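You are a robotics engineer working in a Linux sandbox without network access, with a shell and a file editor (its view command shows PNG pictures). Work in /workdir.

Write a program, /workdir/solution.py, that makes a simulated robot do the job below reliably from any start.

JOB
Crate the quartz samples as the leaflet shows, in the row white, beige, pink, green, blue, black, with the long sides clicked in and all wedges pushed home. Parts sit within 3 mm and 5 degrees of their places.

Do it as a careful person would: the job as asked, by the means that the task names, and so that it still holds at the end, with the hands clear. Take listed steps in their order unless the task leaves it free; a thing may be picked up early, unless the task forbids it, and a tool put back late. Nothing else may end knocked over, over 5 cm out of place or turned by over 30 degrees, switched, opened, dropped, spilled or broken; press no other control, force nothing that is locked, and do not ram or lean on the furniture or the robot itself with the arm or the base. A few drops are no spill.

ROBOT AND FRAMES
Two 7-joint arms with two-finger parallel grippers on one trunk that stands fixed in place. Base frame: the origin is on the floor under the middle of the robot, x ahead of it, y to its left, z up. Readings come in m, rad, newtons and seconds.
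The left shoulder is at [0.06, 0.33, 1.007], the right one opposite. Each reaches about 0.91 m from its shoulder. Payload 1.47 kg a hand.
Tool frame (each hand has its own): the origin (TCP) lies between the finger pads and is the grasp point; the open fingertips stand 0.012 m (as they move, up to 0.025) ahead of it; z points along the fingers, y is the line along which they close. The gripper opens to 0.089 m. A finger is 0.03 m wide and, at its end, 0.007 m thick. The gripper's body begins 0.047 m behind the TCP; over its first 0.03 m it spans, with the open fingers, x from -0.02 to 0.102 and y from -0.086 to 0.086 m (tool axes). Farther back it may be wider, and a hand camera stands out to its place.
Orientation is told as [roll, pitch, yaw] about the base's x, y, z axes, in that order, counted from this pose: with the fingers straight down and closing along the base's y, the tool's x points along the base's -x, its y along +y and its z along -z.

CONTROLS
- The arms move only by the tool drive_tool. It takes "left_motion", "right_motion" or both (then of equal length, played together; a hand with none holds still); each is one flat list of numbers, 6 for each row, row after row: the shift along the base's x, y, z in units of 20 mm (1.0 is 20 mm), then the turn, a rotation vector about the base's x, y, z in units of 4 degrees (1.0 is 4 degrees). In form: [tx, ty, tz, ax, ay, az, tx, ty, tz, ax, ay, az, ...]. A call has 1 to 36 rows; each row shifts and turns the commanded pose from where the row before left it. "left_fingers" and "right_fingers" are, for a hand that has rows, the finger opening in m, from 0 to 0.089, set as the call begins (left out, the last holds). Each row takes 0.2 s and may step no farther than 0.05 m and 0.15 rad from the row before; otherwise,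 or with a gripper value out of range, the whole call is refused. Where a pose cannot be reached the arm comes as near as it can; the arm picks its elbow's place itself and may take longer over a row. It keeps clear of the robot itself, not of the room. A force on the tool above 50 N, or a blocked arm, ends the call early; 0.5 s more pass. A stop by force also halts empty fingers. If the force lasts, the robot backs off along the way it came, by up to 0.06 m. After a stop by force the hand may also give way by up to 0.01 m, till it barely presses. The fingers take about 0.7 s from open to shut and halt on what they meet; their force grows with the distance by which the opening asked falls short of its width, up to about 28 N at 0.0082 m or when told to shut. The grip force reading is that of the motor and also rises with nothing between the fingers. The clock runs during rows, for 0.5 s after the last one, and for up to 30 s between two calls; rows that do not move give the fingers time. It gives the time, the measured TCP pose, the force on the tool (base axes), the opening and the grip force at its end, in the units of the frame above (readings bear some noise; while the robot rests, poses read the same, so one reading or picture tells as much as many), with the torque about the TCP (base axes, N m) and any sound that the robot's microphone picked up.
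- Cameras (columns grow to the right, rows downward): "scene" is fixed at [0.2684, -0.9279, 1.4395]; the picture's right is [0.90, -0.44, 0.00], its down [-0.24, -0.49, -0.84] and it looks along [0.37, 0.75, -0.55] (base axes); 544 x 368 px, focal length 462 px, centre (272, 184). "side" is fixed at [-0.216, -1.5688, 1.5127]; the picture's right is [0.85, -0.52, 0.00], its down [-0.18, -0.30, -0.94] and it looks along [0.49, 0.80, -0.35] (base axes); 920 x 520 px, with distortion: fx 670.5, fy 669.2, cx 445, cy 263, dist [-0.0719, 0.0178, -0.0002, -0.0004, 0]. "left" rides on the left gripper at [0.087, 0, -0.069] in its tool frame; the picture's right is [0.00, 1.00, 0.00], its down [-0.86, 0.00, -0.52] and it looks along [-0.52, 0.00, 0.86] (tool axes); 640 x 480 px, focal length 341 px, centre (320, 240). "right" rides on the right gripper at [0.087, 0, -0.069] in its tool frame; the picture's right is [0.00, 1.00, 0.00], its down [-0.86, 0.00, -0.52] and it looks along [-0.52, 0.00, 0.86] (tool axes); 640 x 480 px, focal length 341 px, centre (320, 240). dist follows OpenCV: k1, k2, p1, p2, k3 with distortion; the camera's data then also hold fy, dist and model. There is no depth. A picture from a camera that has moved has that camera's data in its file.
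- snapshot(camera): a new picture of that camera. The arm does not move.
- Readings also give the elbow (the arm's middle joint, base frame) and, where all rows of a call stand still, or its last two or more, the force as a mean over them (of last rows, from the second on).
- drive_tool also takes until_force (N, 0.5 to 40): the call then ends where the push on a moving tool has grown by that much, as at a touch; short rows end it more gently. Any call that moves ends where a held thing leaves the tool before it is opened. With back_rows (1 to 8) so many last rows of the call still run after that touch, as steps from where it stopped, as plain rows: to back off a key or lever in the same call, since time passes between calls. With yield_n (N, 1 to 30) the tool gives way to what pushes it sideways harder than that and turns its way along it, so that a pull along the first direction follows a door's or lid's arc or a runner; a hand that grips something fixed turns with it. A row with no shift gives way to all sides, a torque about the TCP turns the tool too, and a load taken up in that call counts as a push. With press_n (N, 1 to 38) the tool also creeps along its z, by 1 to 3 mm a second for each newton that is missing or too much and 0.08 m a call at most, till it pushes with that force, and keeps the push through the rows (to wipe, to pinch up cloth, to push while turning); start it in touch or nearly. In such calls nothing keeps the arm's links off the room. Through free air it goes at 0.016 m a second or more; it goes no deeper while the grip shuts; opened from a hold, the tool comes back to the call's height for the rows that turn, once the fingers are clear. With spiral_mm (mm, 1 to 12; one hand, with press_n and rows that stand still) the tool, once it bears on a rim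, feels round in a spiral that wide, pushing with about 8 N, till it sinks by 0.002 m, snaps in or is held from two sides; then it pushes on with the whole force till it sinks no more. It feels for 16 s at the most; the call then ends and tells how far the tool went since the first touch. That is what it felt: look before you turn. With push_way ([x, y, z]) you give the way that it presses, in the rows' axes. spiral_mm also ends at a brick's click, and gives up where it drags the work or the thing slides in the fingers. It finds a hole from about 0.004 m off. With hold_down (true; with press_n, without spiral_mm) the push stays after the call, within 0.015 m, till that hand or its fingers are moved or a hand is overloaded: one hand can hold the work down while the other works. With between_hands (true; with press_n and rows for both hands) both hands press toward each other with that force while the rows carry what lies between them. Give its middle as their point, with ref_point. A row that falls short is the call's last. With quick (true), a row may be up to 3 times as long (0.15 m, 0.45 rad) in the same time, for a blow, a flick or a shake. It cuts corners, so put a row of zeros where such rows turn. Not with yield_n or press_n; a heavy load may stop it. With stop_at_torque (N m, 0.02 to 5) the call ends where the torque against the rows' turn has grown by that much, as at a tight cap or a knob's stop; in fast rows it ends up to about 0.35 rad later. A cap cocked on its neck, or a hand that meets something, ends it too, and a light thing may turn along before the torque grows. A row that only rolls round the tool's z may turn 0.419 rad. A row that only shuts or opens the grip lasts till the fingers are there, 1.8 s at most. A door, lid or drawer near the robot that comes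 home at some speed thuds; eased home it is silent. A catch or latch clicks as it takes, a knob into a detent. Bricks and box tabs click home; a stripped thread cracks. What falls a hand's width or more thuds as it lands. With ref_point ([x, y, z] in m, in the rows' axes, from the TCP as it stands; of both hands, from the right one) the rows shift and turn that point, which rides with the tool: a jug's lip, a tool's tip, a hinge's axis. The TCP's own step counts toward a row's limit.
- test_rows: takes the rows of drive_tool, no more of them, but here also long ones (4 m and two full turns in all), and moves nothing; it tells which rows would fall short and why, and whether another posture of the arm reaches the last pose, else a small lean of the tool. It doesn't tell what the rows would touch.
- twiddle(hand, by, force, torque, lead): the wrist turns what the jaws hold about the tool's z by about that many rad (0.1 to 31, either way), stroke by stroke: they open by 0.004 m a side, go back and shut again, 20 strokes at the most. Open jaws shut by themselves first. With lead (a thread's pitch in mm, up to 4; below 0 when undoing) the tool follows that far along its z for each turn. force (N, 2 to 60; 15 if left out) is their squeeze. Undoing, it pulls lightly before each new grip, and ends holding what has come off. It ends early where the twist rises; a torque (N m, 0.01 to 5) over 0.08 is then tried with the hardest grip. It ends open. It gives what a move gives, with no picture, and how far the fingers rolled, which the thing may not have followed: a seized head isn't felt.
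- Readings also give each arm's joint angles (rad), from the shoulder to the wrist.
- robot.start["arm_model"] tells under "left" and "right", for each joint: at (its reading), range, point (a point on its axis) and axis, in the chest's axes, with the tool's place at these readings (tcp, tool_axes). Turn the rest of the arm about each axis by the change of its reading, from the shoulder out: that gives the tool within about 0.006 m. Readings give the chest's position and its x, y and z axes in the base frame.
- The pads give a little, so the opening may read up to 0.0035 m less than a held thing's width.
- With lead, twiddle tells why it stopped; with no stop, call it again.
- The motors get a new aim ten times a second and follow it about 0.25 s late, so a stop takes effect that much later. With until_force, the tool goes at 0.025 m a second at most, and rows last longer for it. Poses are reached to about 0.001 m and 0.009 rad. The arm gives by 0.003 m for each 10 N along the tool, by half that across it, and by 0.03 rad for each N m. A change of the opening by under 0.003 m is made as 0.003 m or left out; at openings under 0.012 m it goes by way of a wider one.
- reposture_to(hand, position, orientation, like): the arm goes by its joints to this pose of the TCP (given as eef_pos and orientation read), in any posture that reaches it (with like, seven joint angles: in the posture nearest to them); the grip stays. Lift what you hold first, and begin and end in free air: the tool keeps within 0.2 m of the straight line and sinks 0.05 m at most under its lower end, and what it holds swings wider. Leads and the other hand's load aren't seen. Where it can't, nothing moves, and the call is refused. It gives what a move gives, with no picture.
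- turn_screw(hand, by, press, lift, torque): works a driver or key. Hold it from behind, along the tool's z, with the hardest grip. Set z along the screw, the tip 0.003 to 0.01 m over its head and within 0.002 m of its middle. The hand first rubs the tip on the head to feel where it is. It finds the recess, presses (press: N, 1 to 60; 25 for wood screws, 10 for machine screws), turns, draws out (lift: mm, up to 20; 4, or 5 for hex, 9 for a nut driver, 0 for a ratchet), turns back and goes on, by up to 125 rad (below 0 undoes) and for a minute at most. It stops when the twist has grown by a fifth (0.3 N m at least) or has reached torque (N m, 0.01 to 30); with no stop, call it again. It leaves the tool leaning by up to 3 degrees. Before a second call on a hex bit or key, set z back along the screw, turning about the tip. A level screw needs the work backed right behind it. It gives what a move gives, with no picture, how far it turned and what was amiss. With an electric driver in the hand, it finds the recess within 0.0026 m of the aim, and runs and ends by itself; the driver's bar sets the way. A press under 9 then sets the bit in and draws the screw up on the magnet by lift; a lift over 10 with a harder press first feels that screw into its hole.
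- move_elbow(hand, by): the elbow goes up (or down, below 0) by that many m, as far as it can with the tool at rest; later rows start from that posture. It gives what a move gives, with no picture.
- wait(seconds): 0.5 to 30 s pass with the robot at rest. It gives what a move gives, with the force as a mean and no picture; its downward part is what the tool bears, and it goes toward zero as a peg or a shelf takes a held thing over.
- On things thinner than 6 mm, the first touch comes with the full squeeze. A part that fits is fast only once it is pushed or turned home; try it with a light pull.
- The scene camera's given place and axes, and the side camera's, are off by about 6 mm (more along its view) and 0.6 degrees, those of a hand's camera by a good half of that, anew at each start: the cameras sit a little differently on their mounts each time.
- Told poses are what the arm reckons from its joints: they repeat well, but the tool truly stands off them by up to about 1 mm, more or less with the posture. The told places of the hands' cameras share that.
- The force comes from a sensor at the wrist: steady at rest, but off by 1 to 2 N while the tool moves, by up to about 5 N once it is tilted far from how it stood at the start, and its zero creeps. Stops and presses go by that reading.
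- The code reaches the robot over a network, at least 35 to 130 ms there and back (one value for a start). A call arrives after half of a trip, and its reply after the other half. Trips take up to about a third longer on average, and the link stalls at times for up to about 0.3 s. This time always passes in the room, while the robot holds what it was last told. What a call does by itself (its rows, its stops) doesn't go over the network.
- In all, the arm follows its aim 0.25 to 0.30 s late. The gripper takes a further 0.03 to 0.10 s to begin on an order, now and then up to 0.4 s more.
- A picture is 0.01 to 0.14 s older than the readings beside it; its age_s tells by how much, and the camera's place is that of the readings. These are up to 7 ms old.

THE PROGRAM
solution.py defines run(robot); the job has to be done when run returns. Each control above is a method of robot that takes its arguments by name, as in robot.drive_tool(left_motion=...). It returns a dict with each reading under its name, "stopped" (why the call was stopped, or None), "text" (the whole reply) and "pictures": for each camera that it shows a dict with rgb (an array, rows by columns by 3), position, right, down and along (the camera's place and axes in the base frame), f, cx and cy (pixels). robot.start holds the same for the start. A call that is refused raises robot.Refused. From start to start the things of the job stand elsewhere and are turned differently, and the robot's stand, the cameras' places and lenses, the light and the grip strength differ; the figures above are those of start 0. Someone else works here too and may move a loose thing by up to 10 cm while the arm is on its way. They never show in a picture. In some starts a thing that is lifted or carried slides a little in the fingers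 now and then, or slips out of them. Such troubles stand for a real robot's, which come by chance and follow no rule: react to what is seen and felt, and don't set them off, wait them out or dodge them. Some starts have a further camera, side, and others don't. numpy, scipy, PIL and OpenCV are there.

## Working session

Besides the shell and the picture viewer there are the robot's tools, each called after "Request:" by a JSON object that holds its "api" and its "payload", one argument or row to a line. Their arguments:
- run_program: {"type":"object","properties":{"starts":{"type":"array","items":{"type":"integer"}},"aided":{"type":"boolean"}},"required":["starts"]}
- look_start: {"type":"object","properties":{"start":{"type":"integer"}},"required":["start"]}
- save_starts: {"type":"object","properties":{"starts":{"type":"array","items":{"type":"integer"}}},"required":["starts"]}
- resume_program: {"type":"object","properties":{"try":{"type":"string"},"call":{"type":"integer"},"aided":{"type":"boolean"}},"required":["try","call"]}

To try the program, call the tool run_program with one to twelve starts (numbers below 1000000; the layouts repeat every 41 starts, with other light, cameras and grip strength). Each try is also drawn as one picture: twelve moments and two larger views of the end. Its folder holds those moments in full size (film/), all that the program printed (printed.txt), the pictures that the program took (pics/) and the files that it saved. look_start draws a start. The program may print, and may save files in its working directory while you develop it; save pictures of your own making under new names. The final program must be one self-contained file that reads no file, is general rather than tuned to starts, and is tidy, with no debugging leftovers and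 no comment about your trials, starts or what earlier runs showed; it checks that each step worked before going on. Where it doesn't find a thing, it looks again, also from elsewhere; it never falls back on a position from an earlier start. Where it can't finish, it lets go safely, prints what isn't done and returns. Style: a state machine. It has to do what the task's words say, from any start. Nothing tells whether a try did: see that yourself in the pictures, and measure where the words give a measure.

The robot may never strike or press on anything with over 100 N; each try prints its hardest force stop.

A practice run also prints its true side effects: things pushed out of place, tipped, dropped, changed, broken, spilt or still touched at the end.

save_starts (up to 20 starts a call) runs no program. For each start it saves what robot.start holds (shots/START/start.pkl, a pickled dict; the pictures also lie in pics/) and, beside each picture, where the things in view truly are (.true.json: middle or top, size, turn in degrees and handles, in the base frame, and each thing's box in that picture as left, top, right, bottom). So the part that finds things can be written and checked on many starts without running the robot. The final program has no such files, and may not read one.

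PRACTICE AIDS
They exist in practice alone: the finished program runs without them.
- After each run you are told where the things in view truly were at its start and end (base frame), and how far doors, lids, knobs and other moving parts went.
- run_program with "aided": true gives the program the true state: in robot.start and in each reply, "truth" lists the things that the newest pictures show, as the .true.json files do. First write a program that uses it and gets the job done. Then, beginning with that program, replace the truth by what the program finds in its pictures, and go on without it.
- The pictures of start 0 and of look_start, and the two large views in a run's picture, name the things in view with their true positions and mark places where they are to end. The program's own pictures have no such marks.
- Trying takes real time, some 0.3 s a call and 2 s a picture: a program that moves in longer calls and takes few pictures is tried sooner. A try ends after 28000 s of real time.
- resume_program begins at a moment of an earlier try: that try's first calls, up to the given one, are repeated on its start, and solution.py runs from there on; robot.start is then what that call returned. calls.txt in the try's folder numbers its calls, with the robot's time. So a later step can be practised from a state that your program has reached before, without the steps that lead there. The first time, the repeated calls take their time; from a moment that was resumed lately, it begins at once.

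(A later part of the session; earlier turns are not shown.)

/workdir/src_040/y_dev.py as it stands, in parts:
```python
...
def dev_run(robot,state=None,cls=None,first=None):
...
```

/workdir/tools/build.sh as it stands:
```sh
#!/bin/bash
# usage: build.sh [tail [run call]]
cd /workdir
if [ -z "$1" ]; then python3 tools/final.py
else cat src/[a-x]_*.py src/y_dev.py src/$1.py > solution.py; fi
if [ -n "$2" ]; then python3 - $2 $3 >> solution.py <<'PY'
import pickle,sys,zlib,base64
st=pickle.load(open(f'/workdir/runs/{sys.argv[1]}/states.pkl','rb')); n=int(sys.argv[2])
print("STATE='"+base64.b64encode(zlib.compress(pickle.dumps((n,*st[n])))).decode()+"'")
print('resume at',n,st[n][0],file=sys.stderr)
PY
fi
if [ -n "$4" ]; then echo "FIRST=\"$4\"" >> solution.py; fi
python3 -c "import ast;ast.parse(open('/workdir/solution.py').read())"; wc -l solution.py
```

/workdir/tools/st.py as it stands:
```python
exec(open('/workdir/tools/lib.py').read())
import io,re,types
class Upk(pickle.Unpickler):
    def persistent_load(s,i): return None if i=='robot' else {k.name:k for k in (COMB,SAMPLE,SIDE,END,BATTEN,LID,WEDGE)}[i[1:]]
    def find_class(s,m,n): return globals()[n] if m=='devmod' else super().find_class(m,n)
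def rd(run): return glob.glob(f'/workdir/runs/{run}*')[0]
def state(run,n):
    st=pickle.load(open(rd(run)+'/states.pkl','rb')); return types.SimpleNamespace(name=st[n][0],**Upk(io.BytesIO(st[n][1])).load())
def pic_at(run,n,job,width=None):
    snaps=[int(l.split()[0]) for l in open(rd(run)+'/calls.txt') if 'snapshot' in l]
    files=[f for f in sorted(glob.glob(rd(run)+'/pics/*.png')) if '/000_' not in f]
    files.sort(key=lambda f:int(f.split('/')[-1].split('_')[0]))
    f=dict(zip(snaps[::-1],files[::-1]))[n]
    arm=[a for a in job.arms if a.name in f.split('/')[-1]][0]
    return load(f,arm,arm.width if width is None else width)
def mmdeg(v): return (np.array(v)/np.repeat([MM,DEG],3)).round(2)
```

```bash
cd /workdir; cp -r src src_041; ls runs/041_start446 | head; wc -l runs/041_start446/calls.txt; sed -n 200,300p runs/041_start446/calls.txt | cut -c1-220
```

```text
calls.txt
film
film.png
pics
printed.txt
solution.py
1039 runs/041_start446/calls.txt
200 470.8 s drive_tool
201 471.9 s drive_tool
202 472.0 s snapshot
203 473.2 s drive_tool
204 475.6 s drive_tool
205 477.2 s drive_tool
206 480.0 s drive_tool
207 485.9 s drive_tool
208 486.0 s snapshot
209 491.6 s drive_tool
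210 491.7 s snapshot
211 493.3 s move_elbow
212 497.9 s drive_tool
213 497.9 s snapshot
214 502.6 s drive_tool
215 504.5 s drive_tool
216 506.6 s drive_tool
217 507.9 s drive_tool
218 509.4 s drive_tool
219 510.6 s drive_tool
220 512.1 s drive_tool
221 513.3 s drive_tool
222 515.2 s drive_tool
223 516.4 s drive_tool
224 518.2 s drive_tool
225 519.4 s drive_tool
226 521.4 s drive_tool
227 522.6 s drive_tool
228 524.4 s drive_tool
229 524.4 s snapshot
230 526.2 s move_elbow
231 530.8 s drive_tool
232 530.9 s snapshot
233 535.5 s drive_tool
234 537.4 s drive_tool
235 539.1 s drive_tool
236 540.3 s drive_tool
237 542.0 s drive_tool
238 543.2 s drive_tool
239 544.8 s drive_tool
240 546.0 s drive_tool
241 547.7 s drive_tool
242 548.9 s drive_tool
243 550.6 s drive_tool
244 551.8 s drive_tool
245 554.6 s drive_tool
246 554.6 s snapshot
247 556.1 s move_elbow
248 560.7 s drive_tool
249 560.7 s snapshot
250 565.4 s drive_tool
251 572.6 s drive_tool
252 572.6 s snapshot
253 573.9 s move_elbow
254 579.1 s drive_tool
255 579.2 s snapshot
256 584.4 s drive_tool
257 588.6 s drive_tool
258 590.0 s drive_tool
259 591.8 s drive_tool
260 591.8 s snapshot
261 594.9 s drive_tool
262 595.8 s move_elbow
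263 603.1 s drive_tool
264 603.1 s snapshot
265 609.1 s drive_tool
266 609.2 s snapshot
267 614.6 s drive_tool
268 614.7 s snapshot
269 619.0 s drive_tool
270 622.0 s drive_tool
271 623.2 s drive_tool
272 623.2 s snapshot
273 624.5 s drive_tool
274 626.6 s drive_tool
275 628.2 s drive_tool
276 631.0 s drive_tool
277 636.9 s drive_tool
278 637.0 s snapshot
279 638.4 s move_elbow
280 643.0 s drive_tool
281 643.1 s snapshot
282 644.0 s move_elbow
283 648.6 s drive_tool
284 654.4 s drive_tool
285 654.5 s snapshot
286 656.1 s move_elbow
287 660.7 s drive_tool
288 660.7 s snapshot
289 665.4 s drive_tool
290 667.3 s drive_tool
291 669.3 s drive_tool
292 670.6 s drive_tool
293 672.2 s drive_tool
294 673.4 s drive_tool
295 675.1 s drive_tool
296 676.4 s drive_tool
297 678.2 s drive_tool
298 679.4 s drive_tool
299 681.0 s drive_tool
300 682.2 s drive_tool
```

View /workdir/runs/041_start446/film.png

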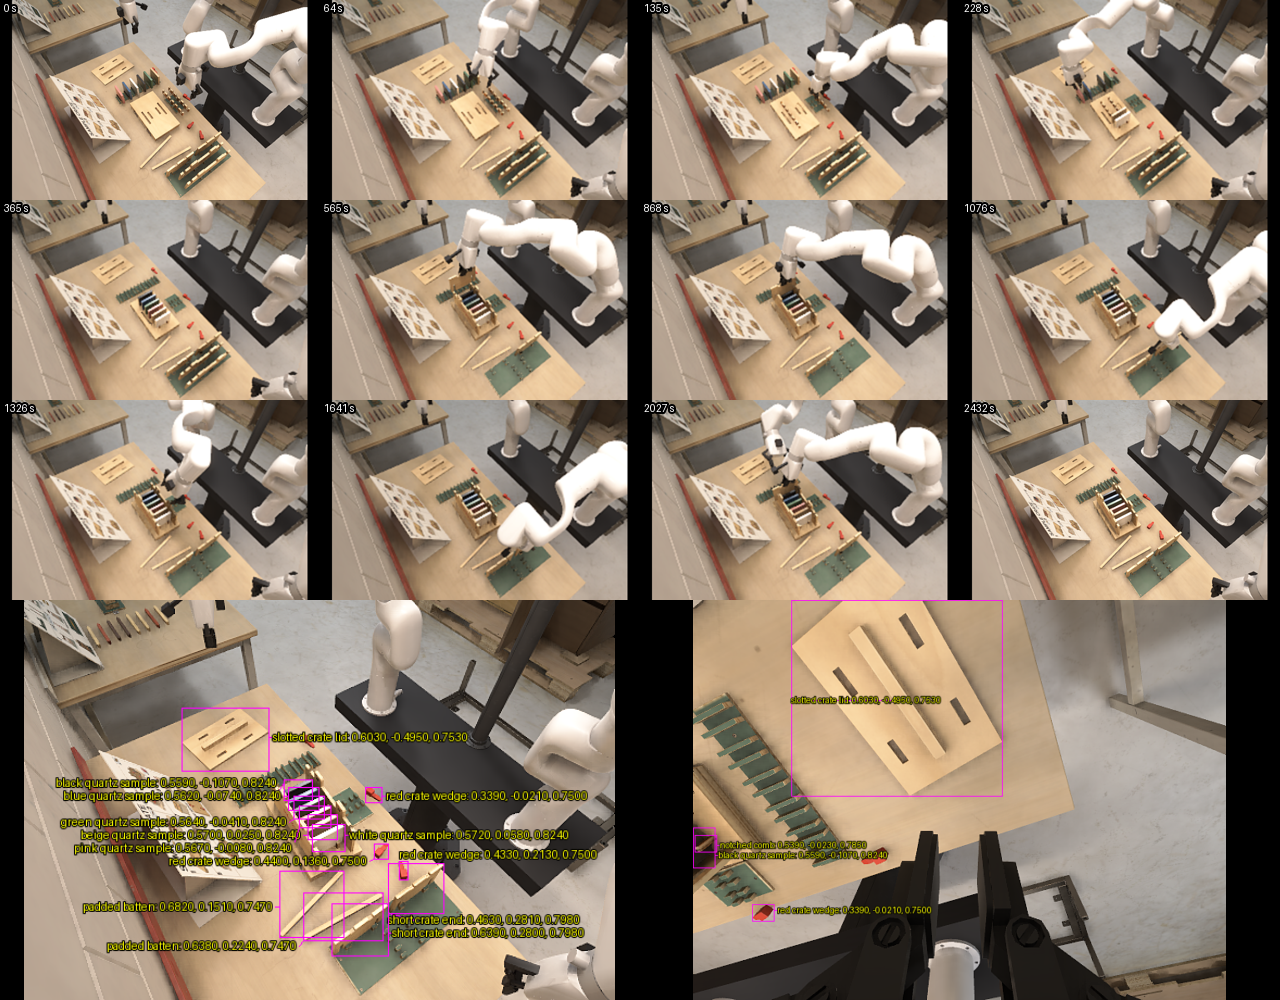

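```bash
cd /workdir; ls runs/041_start446/pics | grep png | sed -n 45,90p | tr '\n' ' '; cat tools/pics.py; sed -n 150,200p runs/041_start446/calls.txt | tr '\n' ';'
```

```text
1057_right.png 1059_left.png 1075_right.png 1077_left.png 1092_right.png 1094_left.png 1098_right.png 109_right.png 1100_left.png 1105_right.png 112_left.png 118_right.png 122_right.png 129_right.png 131_left.png 138_right.png 141_right.png 148_right.png 150_left.png 156_right.png 159_right.png 166_right.png 171_right.png 174_right.png 181_right.png 183_left.png 188_right.png 192_left.png 199_left.png 202_right.png 205_left.png 209_right.png 219_left.png 222_left.png 229_left.png 235_left.png 238_left.png 245_left.png 247_left.png 250_right.png 267_left.png 270_right.png 285_left.png 288_right.png 292_left.png 295_right.png exec(open('/workdir/tools/st.py').read())
run=sys.argv[1]; ns=[int(a) for a in sys.argv[2:]]
st=pickle.load(open(rd(run)+'/states.pkl','rb')); J=state(run,list(st)[0])
ims=[]
for n in ns:
    im=np.ascontiguousarray(pic_at(run,n,J).rgb[...,::-1]); cv2.putText(im,str(n),(10,30),0,1,(0,0,255),2); ims.append(im)
c=3 if len(ims)>4 else 2
while len(ims)%c: ims.append(ims[0]*0)
im=np.vstack([np.hstack(ims[i:i+c]) for i in range(0,len(ims),c)])
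if c==3: im=cv2.resize(im,None,fx=0.75,fy=0.75,interpolation=cv2.INTER_AREA)
cv2.imwrite('/workdir/view/a.png',im)
150 343.6 s snapshot;151 348.4 s drive_tool;152 348.5 s snapshot;153 352.7 s drive_tool;154 357.4 s drive_tool;155 358.8 s drive_tool;156 360.8 s drive_tool;157 360.9 s snapshot;158 365.4 s drive_tool;159 369.0 s drive_tool;160 369.1 s snapshot;161 370.3 s drive_tool;162 372.5 s drive_tool;163 374.1 s drive_tool;164 376.7 s drive_tool;165 384.7 s drive_tool;166 384.8 s snapshot;167 392.3 s drive_tool;168 393.9 s drive_tool;169 393.9 s snapshot;170 400.8 s drive_tool;171 403.7 s drive_tool;172 403.8 s snapshot;173 405.3 s move_elbow;174 413.3 s drive_tool;175 413.3 s snapshot;176 421.3 s drive_tool;177 422.5 s drive_tool;178 424.5 s drive_tool;179 426.8 s drive_tool;180 428.6 s drive_tool;181 430.0 s drive_tool;182 431.4 s drive_tool;183 433.2 s drive_tool;184 433.2 s snapshot;185 437.9 s drive_tool;186 439.3 s drive_tool;187 439.3 s snapshot;188 440.5 s drive_tool;189 442.7 s drive_tool;190 444.1 s drive_tool;191 446.8 s drive_tool;192 455.0 s drive_tool;193 455.1 s snapshot;194 458.0 s drive_tool;195 459.8 s drive_tool;196 461.2 s drive_tool;197 463.0 s drive_tool;198 464.8 s drive_tool;199 464.9 s snapshot;200 470.8 s drive_tool;
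```

```bash
cd /workdir; cat > tools/raw.py <<'EOF'
import sys,glob,cv2,numpy as np
run=sys.argv[1]; ims=[]
for n in sys.argv[2:]:
    f=glob.glob(f'/workdir/runs/{run}/pics/{int(n):03d}_*.png')[0]
    im=cv2.imread(f); cv2.putText(im,f.split('/')[-1],(10,30),0,1,(0,0,255),2); ims.append(im)
c=3 if len(ims)>4 else 2
while len(ims)%c: ims.append(ims[0]*0)
im=np.vstack([np.hstack(ims[i:i+c]) for i in range(0,len(ims),c)])
if c==3: im=cv2.resize(im,None,fx=0.75,fy=0.75,interpolation=cv2.INTER_AREA)
cv2.imwrite('/workdir/view/a.png',im)
EOF
ls runs/041_start446/pics | grep png | sort -n | sed -n 40,80p | tr '\n' ' '; python3 tools/raw.py 041_start446 192 199 202 205 209 219 222 229 235 238 245 247
```

```text
148_right.png 150_left.png 156_right.png 159_right.png 166_right.png 171_right.png 174_right.png 181_right.png 183_left.png 188_right.png 192_left.png 199_left.png 202_right.png 205_left.png 209_right.png 219_left.png 222_left.png 229_left.png 235_left.png 238_left.png 245_left.png 247_left.png 250_right.png 267_left.png 270_right.png 285_left.png 288_right.png 292_left.png 295_right.png 300_left.png 305_right.png 307_right.png 309_right.png 313_left.png 320_left.png 323_right.png 327_left.png 330_right.png 347_left.png 350_right.png 365_left.png 
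```

View /workdir/view/a.png

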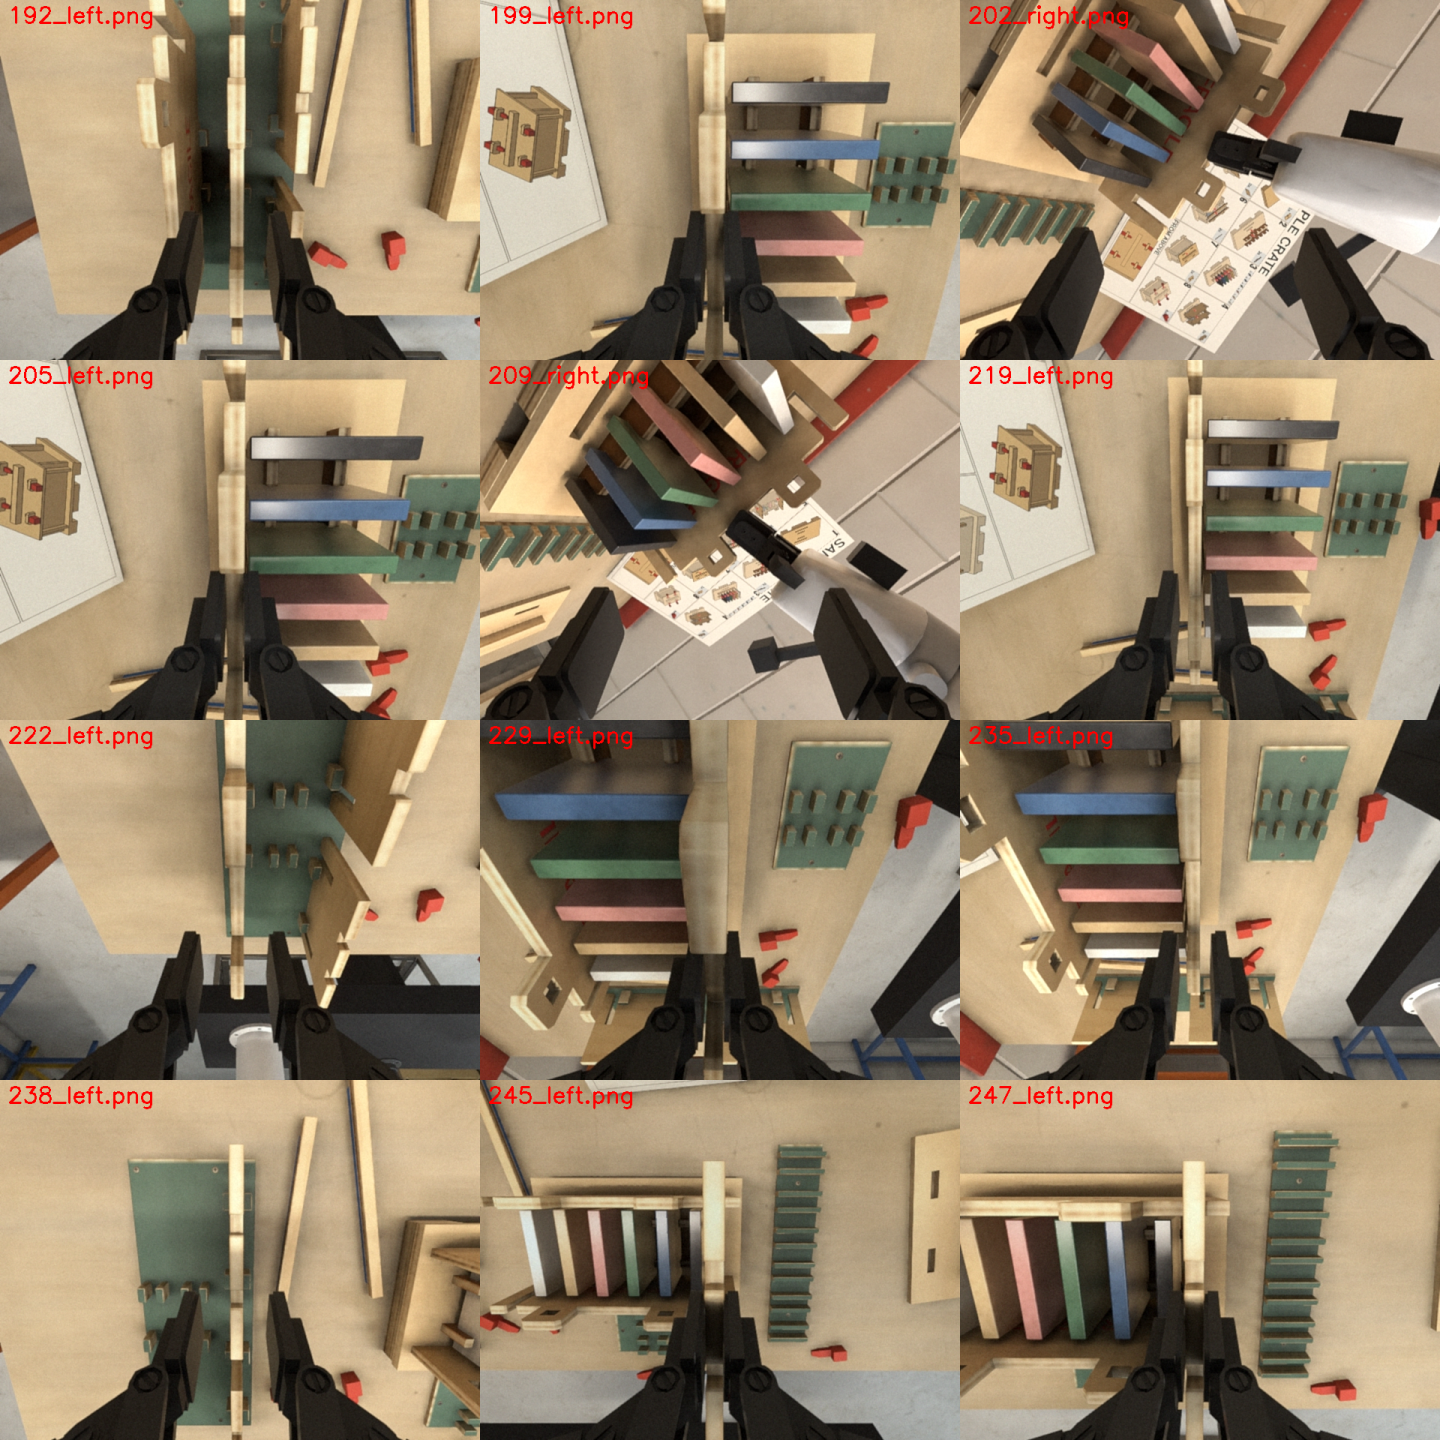

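```bash
cd /workdir; python3 tools/raw.py 041_start446 250 305 307 309
```

```text
(no output)
```

View /workdir/view/a.png

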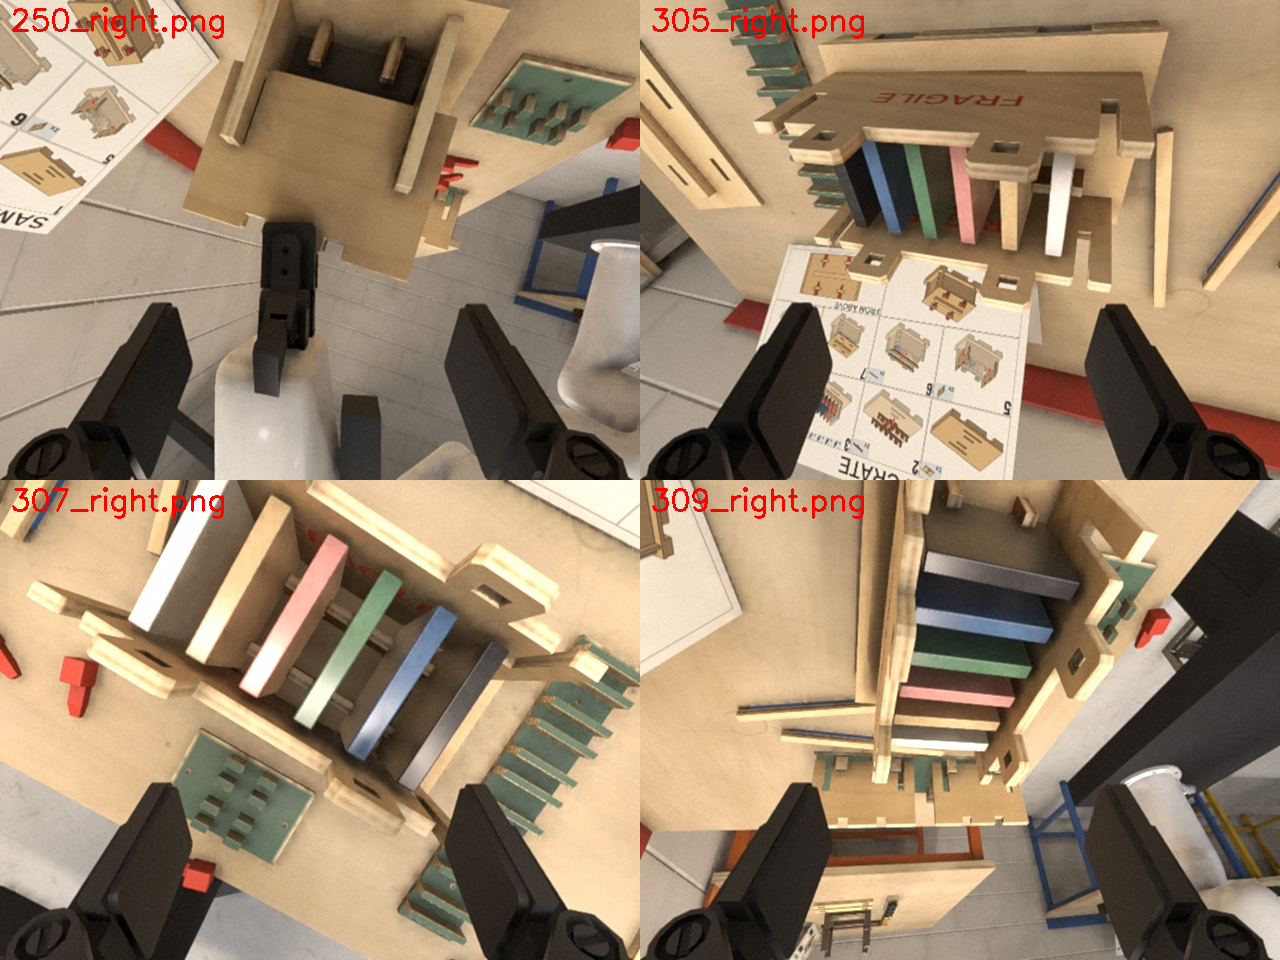

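```bash
cd /workdir; cat src/z_one.py; cat > src/z_first.py <<'EOF'
class First(DevJob):
    def recover(s): return None
def run(robot):
    dev_run(robot,globals().get('STATE'),First,first=globals().get('FIRST'))
EOF
tools/build.sh z_first
```

```text
class One(DevJob):
    def check(s):
        s.left=getattr(s,'left',COUNT)-1
        nxt=super().check()
        return nxt if s.left else None
def run(robot):
    dev_run(robot,globals().get('STATE'),One,first=globals().get('FIRST'))
STOP_LOST=True
COUNT=1
2667 solution.py
```

Request:
{"api": "run_program", "payload": {
  "starts": [446]
}}

```text
start 446: the program ran to its end; ended at 538 s after 236 calls; force stops 0; side effects: none; picture: runs/042_start446/film.png
truly, at the start (base frame, m): notched comb middle [0.4, -0.03, 0.766], turned -90.0 degrees; short crate end middle [0.462, 0.28, 0.798], turned 0.0 degrees; padded batten middle [0.638, 0.224, 0.747], turned 174.0 degrees; notched comb middle [0.444, -0.03, 0.766], turned -90.0 degrees; short crate end middle [0.638, 0.28, 0.798], turned 0.0 degrees; padded batten middle [0.682, 0.151, 0.747], turned 12.0 degrees; white quartz sample middle [0.575, -0.245, 0.786], turned -90.0 degrees; beige quartz sample middle [0.425, -0.245, 0.786], turned -90.0 degrees; pink quartz sample middle [0.675, -0.245, 0.786], turned -90.0 degrees; green quartz sample middle [0.475, -0.245, 0.786], turned -90.0 degrees; blue quartz sample middle [0.625, -0.245, 0.786], turned -90.0 degrees; black quartz sample middle [0.525, -0.245, 0.786], turned -90.0 degrees; slotted crate lid middle [0.603, -0.495, 0.753], turned 9.0 degrees; red crate wedge middle [0.339, -0.021, 0.75], turned 15.0 degrees; red crate wedge middle [0.433, 0.213, 0.75], turned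 149.0 degrees; red crate wedge middle [0.44, 0.136, 0.75], turned 104.0 degrees
truly, at the end (base frame, m): notched comb middle [0.549, -0.03, 0.785], turned -90.0 degrees; short crate end middle [0.575, 0.074, 0.828], turned 0.0 degrees; padded batten middle [0.719, 0.233, 0.747], turned 174.0 degrees; notched comb middle [0.601, -0.03, 0.785], turned -90.0 degrees; short crate end middle [0.576, -0.134, 0.828], turned 0.0 degrees; padded batten middle [0.682, 0.151, 0.747], turned 12.0 degrees; white quartz sample middle [0.575, 0.053, 0.824], turned 0.0 degrees; beige quartz sample middle [0.576, 0.02, 0.824], turned 0.0 degrees; pink quartz sample middle [0.576, -0.013, 0.824], turned 0.0 degrees; green quartz sample middle [0.576, -0.046, 0.824], turned 0.0 degrees; blue quartz sample middle [0.576, -0.079, 0.824], turned 0.0 degrees; black quartz sample middle [0.576, -0.112, 0.824], turned 0.0 degrees; slotted crate lid middle [0.603, -0.495, 0.753], turned 9.0 degrees; red crate wedge middle [0.339, -0.021, 0.75], turned 15.0 degrees; red crate wedge middle [0.433, 0.213, 0.75], turned 149.0 degrees; red crate wedge middle [0.44, 0.136, 0.75], turned 104.0 degrees
Trouble in grip: the fingers met something on their way to the batten
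   ^ 236
Not done: far batten, near batten, lid, far right wedge, far left wedge, near right wedge, near left wedge.
```

```bash
cd /workdir; cat tools/st.py; cat runs/041_start446/pics/305_right.json; sed -n '/far long side/,/far batten/p' runs/042_start446/log.txt | cut -c1-210
```

```text
exec(open('/workdir/tools/lib.py').read())
import io,re,types
class Upk(pickle.Unpickler):
    def persistent_load(s,i): return None if i=='robot' else {k.name:k for k in (COMB,SAMPLE,SIDE,END,BATTEN,LID,WEDGE)}[i[1:]]
    def find_class(s,m,n): return globals()[n] if m=='devmod' else super().find_class(m,n)
def rd(run): return glob.glob(f'/workdir/runs/{run}*')[0]
def state(run,n):
    st=pickle.load(open(rd(run)+'/states.pkl','rb')); return types.SimpleNamespace(name=st[n][0],**Upk(io.BytesIO(st[n][1])).load())
def pic_at(run,n,job,width=None):
    snaps=[int(l.split()[0]) for l in open(rd(run)+'/calls.txt') if 'snapshot' in l]
    files=[f for f in sorted(glob.glob(rd(run)+'/pics/*.png')) if '/000_' not in f]
    files.sort(key=lambda f:int(f.split('/')[-1].split('_')[0]))
    f=dict(zip(snaps[::-1],files[::-1]))[n]
    arm=[a for a in job.arms if a.name in f.split('/')[-1]][0]
    return load(f,arm,arm.width if width is None else width)
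def mmdeg(v): return (np.array(v)/np.repeat([MM,DEG],3)).round(2)
{"position": [0.4323, 0.0628, 1.0502], "right": [0.1259, 0.9453, -0.301], "down": [0.7358, 0.1145, 0.6674], "along": [0.6653, -0.3055, -0.6811], "f": 340.6, "cx": 320.0, "cy": 240.0, "age_s": 0.018}== #159 far long side: left tilt16 lean0 tw0 x6 z127 open33 cost0.7
   #160 t=362 r16  [ 548.8 -558.4 1069.3] F=[0.0, -0.5, 0.5] w=17.5  g=0.0 T=[0.07, 0.01, 0.0] J=[  3  12 -33  89   7  79  -7]
   #161 t=366 l13 fingers=0.033 [540.3 325.6 931.2] F=[0.2, 0.6, 0.5] w=33.2  g=0.1 T=[-0.07, 0.07, -0.01] J=[  1  -5   0 134   0  35   1]
   fit part [-1.3 -0.2  0.2  0.   0.  -0. ] share 0.80 n 169 doubt [0.1 0.2 0.2 0.2 0.  0.1]
-- grip 162
   #163 t=367 l3  [545.2 324.4 911.7] F=[0.3, 0.6, 0.7] w=33.2  g=0.0 T=[-0.06, 0.09, 0.0] J=[  1  -3   0 135   0  32   0]
   #164 t=369 l8 force=4 [556.  325.8 873.5] F=[0.4, 0.9, 0.4] w=33.2  g=0.0 T=[-0.09, 0.1, -0.01] J=[  1   3   0 135   0  25   0]
   #165 t=371 l3 fingers=0.0 [555.5 325.7 874. ] F=[0.4, 1.2, 1.0] w=8.9  g=27.7 T=[-0.07, 0.13, -0.04] J=[  1   3   0 135   0  25   0]
   #166 t=373 l10 force=20 [555.7 325.9 916.1] F=[0.1, 1.1, -0.9] w=8.9  g=27.5 T=[-0.12, 0.08, -0.03] J=[  1  -1   0 133   0  32   0]
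-- carry 166
   #167 t=381 l35  [628.6 -35.9 923.3] F=[0.2, 1.0, -1.1] w=8.9  g=27.9 T=[-0.12, 0.05, -0.01] J=[ 20  38  12  75   7  60 -64]
   fit crate [-0.4  0.2  0.  -0.   0.  -0.1] share 0.63 n 172 doubt [0.2 0.1 0.4 0.  0.  0.1] crate-station [-0.1  0.4  0.2 -0.1]
   fit hand 1 0.38 79 slid 0.66 78 [ 0.9  0.2  4.9 -0.  -1.9  0.1] 
   #169 t=382.8 move_elbow pos=[ 548.8 -558.2 1069.2] right J=[  3  12 -33  89   7  79  -7] None
   #170 t=391 r36  [466.7 -39.3 978. ] F=[0.2, -0.7, 0.6] w=17.5  g=0.0 T=[0.03, 0.09, 0.03] J=[ 18 -12  23 141 -84  26 -58]
   #171 t=392 r2 fingers=0.089 [466.8 -39.4 978. ] F=[0.1, -0.8, 0.6] w=88.8  g=0.1 T=[0.03, 0.09, 0.04] J=[ 18 -12  23 141 -84  26 -58]
   #173 t=400 r36  [ 543.2 -589.9 1240.1] F=[-0.3, -0.2, 0.7] w=88.8  g=0.1 T=[0.02, -0.01, -0.01] J=[  0  11 -38  65  15  91 -14]
   #174 t=402 r9  [ 548.4 -560.4 1068.3] F=[-0.2, -0.1, 0.8] w=88.8  g=0.1 T=[0.0, -0.02, 0.0] J=[  5  12 -35  89   8  79  -8]
   fit crate across [ 0.2  0.2 -0.3 -0.  -0.   0.2] share 0.66 n 194 doubt [0.4 0.1 0.3 0.  0.  0.2] crate-station [ 0.1  0.6 -0.1  0.2]
   fit hand 2 0.26 425 slid 0.58 425 [-1.4  0.2  4.4 -0.   1.   0.2] ACROSS
   SLID 174 far long side
   fit part [ 2.2 -0.1 -4.7  0.  -1.  -0.2] share 0.58 n 425 doubt [0.1 0.1 0.1 0.1 0.1 0.1]
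-- lower 174
   #175 t=406 l8 force=6 [628.7 -36.1 898.4] F=[0.8, 0.5, 1.2] w=8.9 row 8 : FORCE g=28.1 T=[0.1, 0.05, -0.03] J=[ 20  39  12  76   7  58 -64]
   at [ 0.6  0.3  0.7  0.  -0.   0.1]
   at [ 0.6  0.3  0.7  0.  -0.   0.1]
-- click_in 175
   #176 t=408 l6 n=16 n=2 way=[ 0  0 -1] [628.4 -36.2 897.3] F=[-1.0, 1.7, 13.2] w=8.9 heard: snap g=27.8 T=[-0.03, 0.2, -0.02] J=[ 20  39  12  77   7  57 -64]
   #176 t=408 l6 n=16 n=2 way=[ 0  0 -1] [628.4 -36.2 897.3] F=[-1.0, 1.7, 13.2] w=8.9 heard: snap
   at [ 1.4  0.6 -0.5  0.3 -0.3  0.1]
   #177 t=409 l4 n=2 n=2 way=[ 0  0 -1] [628.4 -36.2 897.3] F=[2.6, -0.8, 1.1] w=8.9  g=27.9 T=[-0.22, -0.05, -0.02] J=[ 20  39  12  77   7  57 -64]
-- release 177
   #178 t=410 l3 fingers=0.015 [627.8 -35.7 895. ] F=[0.5, 0.7, 0.5] w=14.3  g=0.0 T=[-0.07, 0.09, -0.01] J=[ 20  39  12  76   7  58 -64]
   #179 t=412 l7  [627.2 -19.3 953.2] F=[0.3, 0.7, 0.5] w=14.3  g=0.1 T=[-0.08, 0.06, -0.01] J=[ 19  35  13  74   7  65 -64]
-- check 179
   fit crate [ 0.1  0.2 -0.1  0.   0.   0.1] share 0.64 n 388 doubt [0.1 0.1 0.2 0.  0.  0. ] crate-station [0.1 0.6 0.1 0. ]
   fit part [ 0.3 -0.3  0.3 -0.1 -0.1  0. ] share 0.72 n 182 doubt [0.1 0.2 0.3 0.2 0.2 0.1]
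-- choose 180
== #180 near long side: left tilt-8 lean0 tw0 x-8 z126 open33 cost0.6
   #181 t=418 l23  [551.6 370.7 932.3] F=[0.4, 0.9, 0.5] w=14.3  g=0.1 T=[-0.14, 0.05, 0.02] J=[  4  12 -10 106   1  69  -6]
   #182 t=419 l2 fingers=0.033 [551.6 370.7 932.4] F=[0.4, 0.8, 0.7] w=32.4  g=0.1 T=[-0.13, 0.04, 0.01] J=[  4  12 -10 106   1  69  -6]
   fit part [-1.7 -0.1  0.4 -0.  -0.   0. ] share 0.74 n 122 doubt [0.2 0.2 0.3 0.2 0.  0.1]
-- grip 183
   #184 t=420 l3  [546.2 369.8 912. ] F=[0.3, 0.8, 1.0] w=32.4  g=0.0 T=[-0.11, 0.04, 0.03] J=[  4  13  -9 109   1  66  -6]
   #185 t=422 l8 force=4 [541.8 370.4 872.5] F=[0.3, 1.0, 0.7] w=32.4  g=0.1 T=[-0.15, 0.04, 0.02] J=[  4  15  -9 113   2  60  -6]
   #186 t=424 l3 fingers=0.0 [541.7 370.4 872.6] F=[0.2, 0.9, 1.1] w=9.2  g=27.8 T=[-0.1, 0.09, 0.02] J=[  4  15  -9 113   2  60  -6]
   #187 t=426 l9 force=20 [542.  370.4 915.4] F=[0.4, 0.7, -1.2] w=8.9  g=27.7 T=[-0.11, 0.07, 0.01] J=[  4  12  -9 110   1  66  -6]
-- carry 187
   #188 t=435 l36  [521.4 -21.3 921.6] F=[0.4, 0.6, -1.1] w=8.9  g=27.9 T=[-0.08, 0.06, 0.01] J=[ 28  28  15  87 -14  72 -43]
   #189 t=436 l2  [521.2 -21.3 922.2] F=[0.2, 0.8, -1.1] w=8.9  g=27.6 T=[-0.11, 0.05, 0.01] J=[ 28  28  15  87 -14  72 -43]
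   fit crate [-0.  -0.5  0.1 -0.   0.   0. ] share 0.69 n 207 doubt [0.1 0.1 0.1 0.  0.  0.1] crate-station [0.1 0.1 0.2 0.1]
   fit hand 1 0.6 73 slid 0.61 74 [ 0.1 -0.2 -0.4 -0.  -0.1  0. ] 
   fit part [ 0.   0.1  0.1 -0.  -0.  -0. ] share 0.60 n 73 doubt [0.1 0.1 0.2 0.1 0.1 0.1]
-- lower 190
   #191 t=439 l9 force=6 [521.8 -22.1 892.9] F=[0.3, 1.4, 0.9] w=8.9 row 9 : FORCE g=28.1 T=[-0.13, 0.06, 0.02] J=[ 28  30  15  89 -14  68 -43]
   at [ 0.2  0.9  1.5  0.1 -0.1  0.2]
   at [ 0.2  0.9  1.5  0.1 -0.1  0.2]
-- click_in 191
   #192 t=440 l6 n=16 n=2 way=[ 0  0 -1] [521.3 -21.8 892.1] F=[-1.3, 2.5, 13.5] w=9.2 heard: snap g=28.1 T=[-0.09, 0.14, 0.22] J=[ 28  30  15  89 -14  68 -43]
   #192 t=440 l6 n=16 n=2 way=[ 0  0 -1] [521.3 -21.8 892.1] F=[-1.3, 2.5, 13.5] w=9.2 heard: snap
   at [-0.   0.6  0.7  0.2 -0.1  0.1]
   #193 t=442 l4 n=2 n=2 way=[ 0  0 -1] [521.3 -21.8 892.1] F=[2.2, -0.9, 0.0] w=9.2  g=28.4 T=[-0.28, -0.11, 0.2] J=[ 28  30  15  89 -14  68 -43]
-- release 193
   #194 t=443 l3 fingers=0.015 [520.5 -21.3 891.4] F=[0.4, 0.9, 0.6] w=15.7  g=0.1 T=[-0.15, 0.06, 0.02] J=[ 28  30  15  89 -14  68 -43]
   #195 t=445 l7  [520.1 -30.1 950.9] F=[0.6, 0.9, 0.9] w=15.7  g=0.0 T=[-0.14, 0.1, 0.03] J=[ 29  28  16  81 -13  77 -44]
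-- check 195
   fit crate [ 0.2 -0.1 -0.2  0.   0.   0.1] share 0.68 n 414 doubt [0.1 0.1 0.1 0.  0.  0. ] crate-station [0.3 0.  0.  0.1]
   fit part [-0.7 -0.4 -0.2 -0.2  0.2  0.1] share 0.72 n 165 doubt [0.5 0.2 0.4 0.2 0.2 0.1]
-- choose 196
== #196 right end: left tilt16 lean0 tw0 x-4 z116 open33 cost1.5
   #197 t=451 l24  [618.6 281.  919.5] F=[0.3, 1.0, 0.4] w=15.7  g=0.1 T=[-0.12, 0.1, -0.01] J=[  9  10  -4 118  -1  36   6]
   #198 t=452 l2 fingers=0.033 [618.6 281.  919.5] F=[0.3, 0.9, 0.6] w=32.4  g=0.0 T=[-0.11, 0.1, -0.01] J=[  9  10  -4 118  -1  36   6]
   fit part [-1.2  0.  -0.   0.1  0.  -0. ] share 0.76 n 123 doubt [0.1 0.4 0.3 0.4 0.  0.1]
-- grip 199
   #200 t=454 l3  [622.2 279.4 900.6] F=[0.4, 1.0, 0.4] w=32.4  g=0.0 T=[-0.12, 0.11, -0.01] J=[  9  12  -4 118  -1  34   6]
   #201 t=456 l8 force=4 [634.1 280.6 862.5] F=[0.2, 0.7, 0.5] w=32.4  g=0.1 T=[-0.08, 0.07, 0.0] J=[  9  18  -4 118  -1  28   6]
   #202 t=457 l3 fingers=0.0 [634.  280.6 862.4] F=[0.0, 0.8, 0.9] w=9.2  g=27.6 T=[-0.09, 0.1, 0.0] J=[  9  18  -4 118  -1  28   7]
   #203 t=460 l11 force=20 [633.6 280.5 909.9] F=[0.4, 0.9, -0.2] w=9.2  g=28.0 T=[-0.1, 0.12, -0.01] J=[  9  13  -4 115  -2  35   7]
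-- carry 203
   #204 t=466 l24  [ 571.6 -134.3 1022.3] F=[0.6, 1.0, -0.3] w=8.9  g=27.6 T=[-0.12, 0.13, -0.02] J=[ 40  37   9  61 -18  72  51]
   fit crate [-0.1  0.6  0.3  0.  -0.  -0. ] share 0.64 n 512 doubt [0.1 0.1 0.2 0.  0.  0. ] crate-station [0.1 0.6 0.3 0.1]
   fit hand 1 0.62 72 slid 0.65 71 [ 0.  -0.   1.  -0.  -1.3  0. ] 
   fit part [-0.2  0.  -0.2  0.  -0.  -0. ] share 0.62 n 72 doubt [0.2 0.1 0.2 0.1 0.1 0.2]
-- lower 205
   #206 t=474 l35 force=6 [ 571.7 -134.4  892.4] F=[0.0, 0.4, 1.1] w=9.2 row 35 : FORCE g=27.7 T=[-0.13, 0.1, -0.04] J=[ 40  40   8  77 -21  54  56]
   at [ 0.3 -0.2 -0.6  0.2 -0.1 -0.2]
   at [ 0.3 -0.2 -0.6  0.2 -0.1 -0.2]
-- release 206
   #207 t=476 l3 fingers=0.015 [ 572.3 -133.5  892.4] F=[0.5, 0.9, 0.7] w=15.1  g=0.1 T=[-0.11, 0.12, -0.02] J=[ 40  40   8  77 -21  54  56]
   #208 t=477 l6  [ 554.5 -133.3  950.2] F=[0.5, 0.8, 0.8] w=15.1  g=0.1 T=[-0.1, 0.14, -0.02] J=[ 41  34   8  76 -19  60  55]
-- check 208
   fit crate [-0.  -0.3  0.1  0.  -0.  -0.1] share 0.60 n 513 doubt [0.1 0.1 0.1 0.  0.  0. ] crate-station [0.1 0.3 0.4 0. ]
   fit part [ 0.6 -0.3 -0.6 -0.2 -0.2 -0.1] share 0.67 n 123 doubt [0.5 0.5 0.5 0.6 0.6 0.1]
-- choose 209
== #209 left end: left tilt0 lean0 tw0 x0 z114 open33 cost0.6
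   #210 t=482 l22  [462.  280.5 919.6] F=[0.6, 1.0, 0.8] w=15.1  g=0.1 T=[-0.15, 0.09, 0.01] J=[ 13  -9  -6 135  -1  54   8]
   #211 t=484 l2 fingers=0.033 [462.  280.5 919.6] F=[0.5, 1.0, 0.7] w=33.2  g=0.1 T=[-0.14, 0.08, 0.01] J=[ 13  -9  -6 135  -1  54   8]
   fit part [-1.1 -0.3  0.3 -0.  -0.  -0. ] share 0.75 n 128 doubt [0.2 0.4 0.3 0.4 0.  0.1]
-- grip 212
   #213 t=485 l3  [461.7 279.6 900.3] F=[0.3, 1.0, 0.5] w=33.2  g=0.1 T=[-0.15, 0.06, 0.01] J=[ 13  -8  -6 137  -1  50   8]
   #214 t=487 l9 force=4 [461.9 281.  859.3] F=[0.4, 1.0, 0.7] w=33.2  g=0.1 T=[-0.14, 0.07, 0.02] J=[ 13  -3  -6 139  -1  44   7]
   #215 t=489 l3 fingers=0.0 [462.1 280.9 859.4] F=[0.3, 1.0, 0.8] w=8.9  g=27.9 T=[-0.13, 0.03, 0.02] J=[ 13  -3  -6 139  -1  44   7]
   #216 t=492 l11 force=20 [462.  280.7 907.8] F=[0.6, 0.7, -0.2] w=8.9  g=27.7 T=[-0.09, 0.1, 0.01] J=[ 13  -8  -6 136  -1  52   7]
-- carry 216
   #217 t=496 l16  [ 575.4   74.2 1019. ] F=[0.3, 1.2, -0.1] w=8.9  g=27.5 T=[-0.18, 0.06, 0.01] J=[22 20  5 83 -2 78 27]
   fit crate [-0.6 -0.1 -0.2  0.  -0.   0.1] share 0.66 n 709 doubt [0.1 0.1 0.1 0.  0.  0. ] crate-station [-0.5  0.1  0.2  0.2]
   fit hand 1 0.57 72 slid 0.6 72 [-0.2 -0.2  0.3  0.   0.1  0. ] 
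   fit part [-0.1  0.1 -0.1  0.  -0.  -0. ] share 0.57 n 72 doubt [0.1 0.1 0.2 0.1 0.1 0.1]
-- lower 218
   #219 t=504 l34 force=6 [575.3  74.9 889.7] F=[0.2, 0.8, 1.0] w=8.9 row 34 : FORCE g=28.1 T=[-0.16, 0.06, 0.0] J=[22 24  5 98 -2 58 28]
   at [ 0.6  0.   0.2 -0.1 -0.1 -0. ]
   at [ 0.6  0.   0.2 -0.1 -0.1 -0. ]
-- release 219
   #220 t=505 l3 fingers=0.015 [574.5  75.5 889.6] F=[0.1, 0.9, 0.8] w=15.1  g=0.1 T=[-0.12, 0.02, 0.01] J=[22 24  5 98 -2 58 28]
   #221 t=507 l6  [575.   75.1 949.7] F=[0.5, 1.0, 0.6] w=15.1  g=0.0 T=[-0.14, 0.09, 0.01] J=[22 21  5 92 -2 67 28]
-- check 221
   fit crate [-0.  -0.4  0.   0.  -0.  -0.1] share 0.60 n 602 doubt [0.1 0.1 0.1 0.  0.  0. ] crate-station [-0.5 -0.3  0.2  0.1]
   fit part [-0.1 -0.3 -0.3 -0.1  0.1  0. ] share 0.71 n 128 doubt [0.5 0.5 0.5 0.6 0.4 0.1]
-- choose 222
== #222 far batten: left tilt8 lean0 tw0 x-2 z28 open36 cost0.6
```

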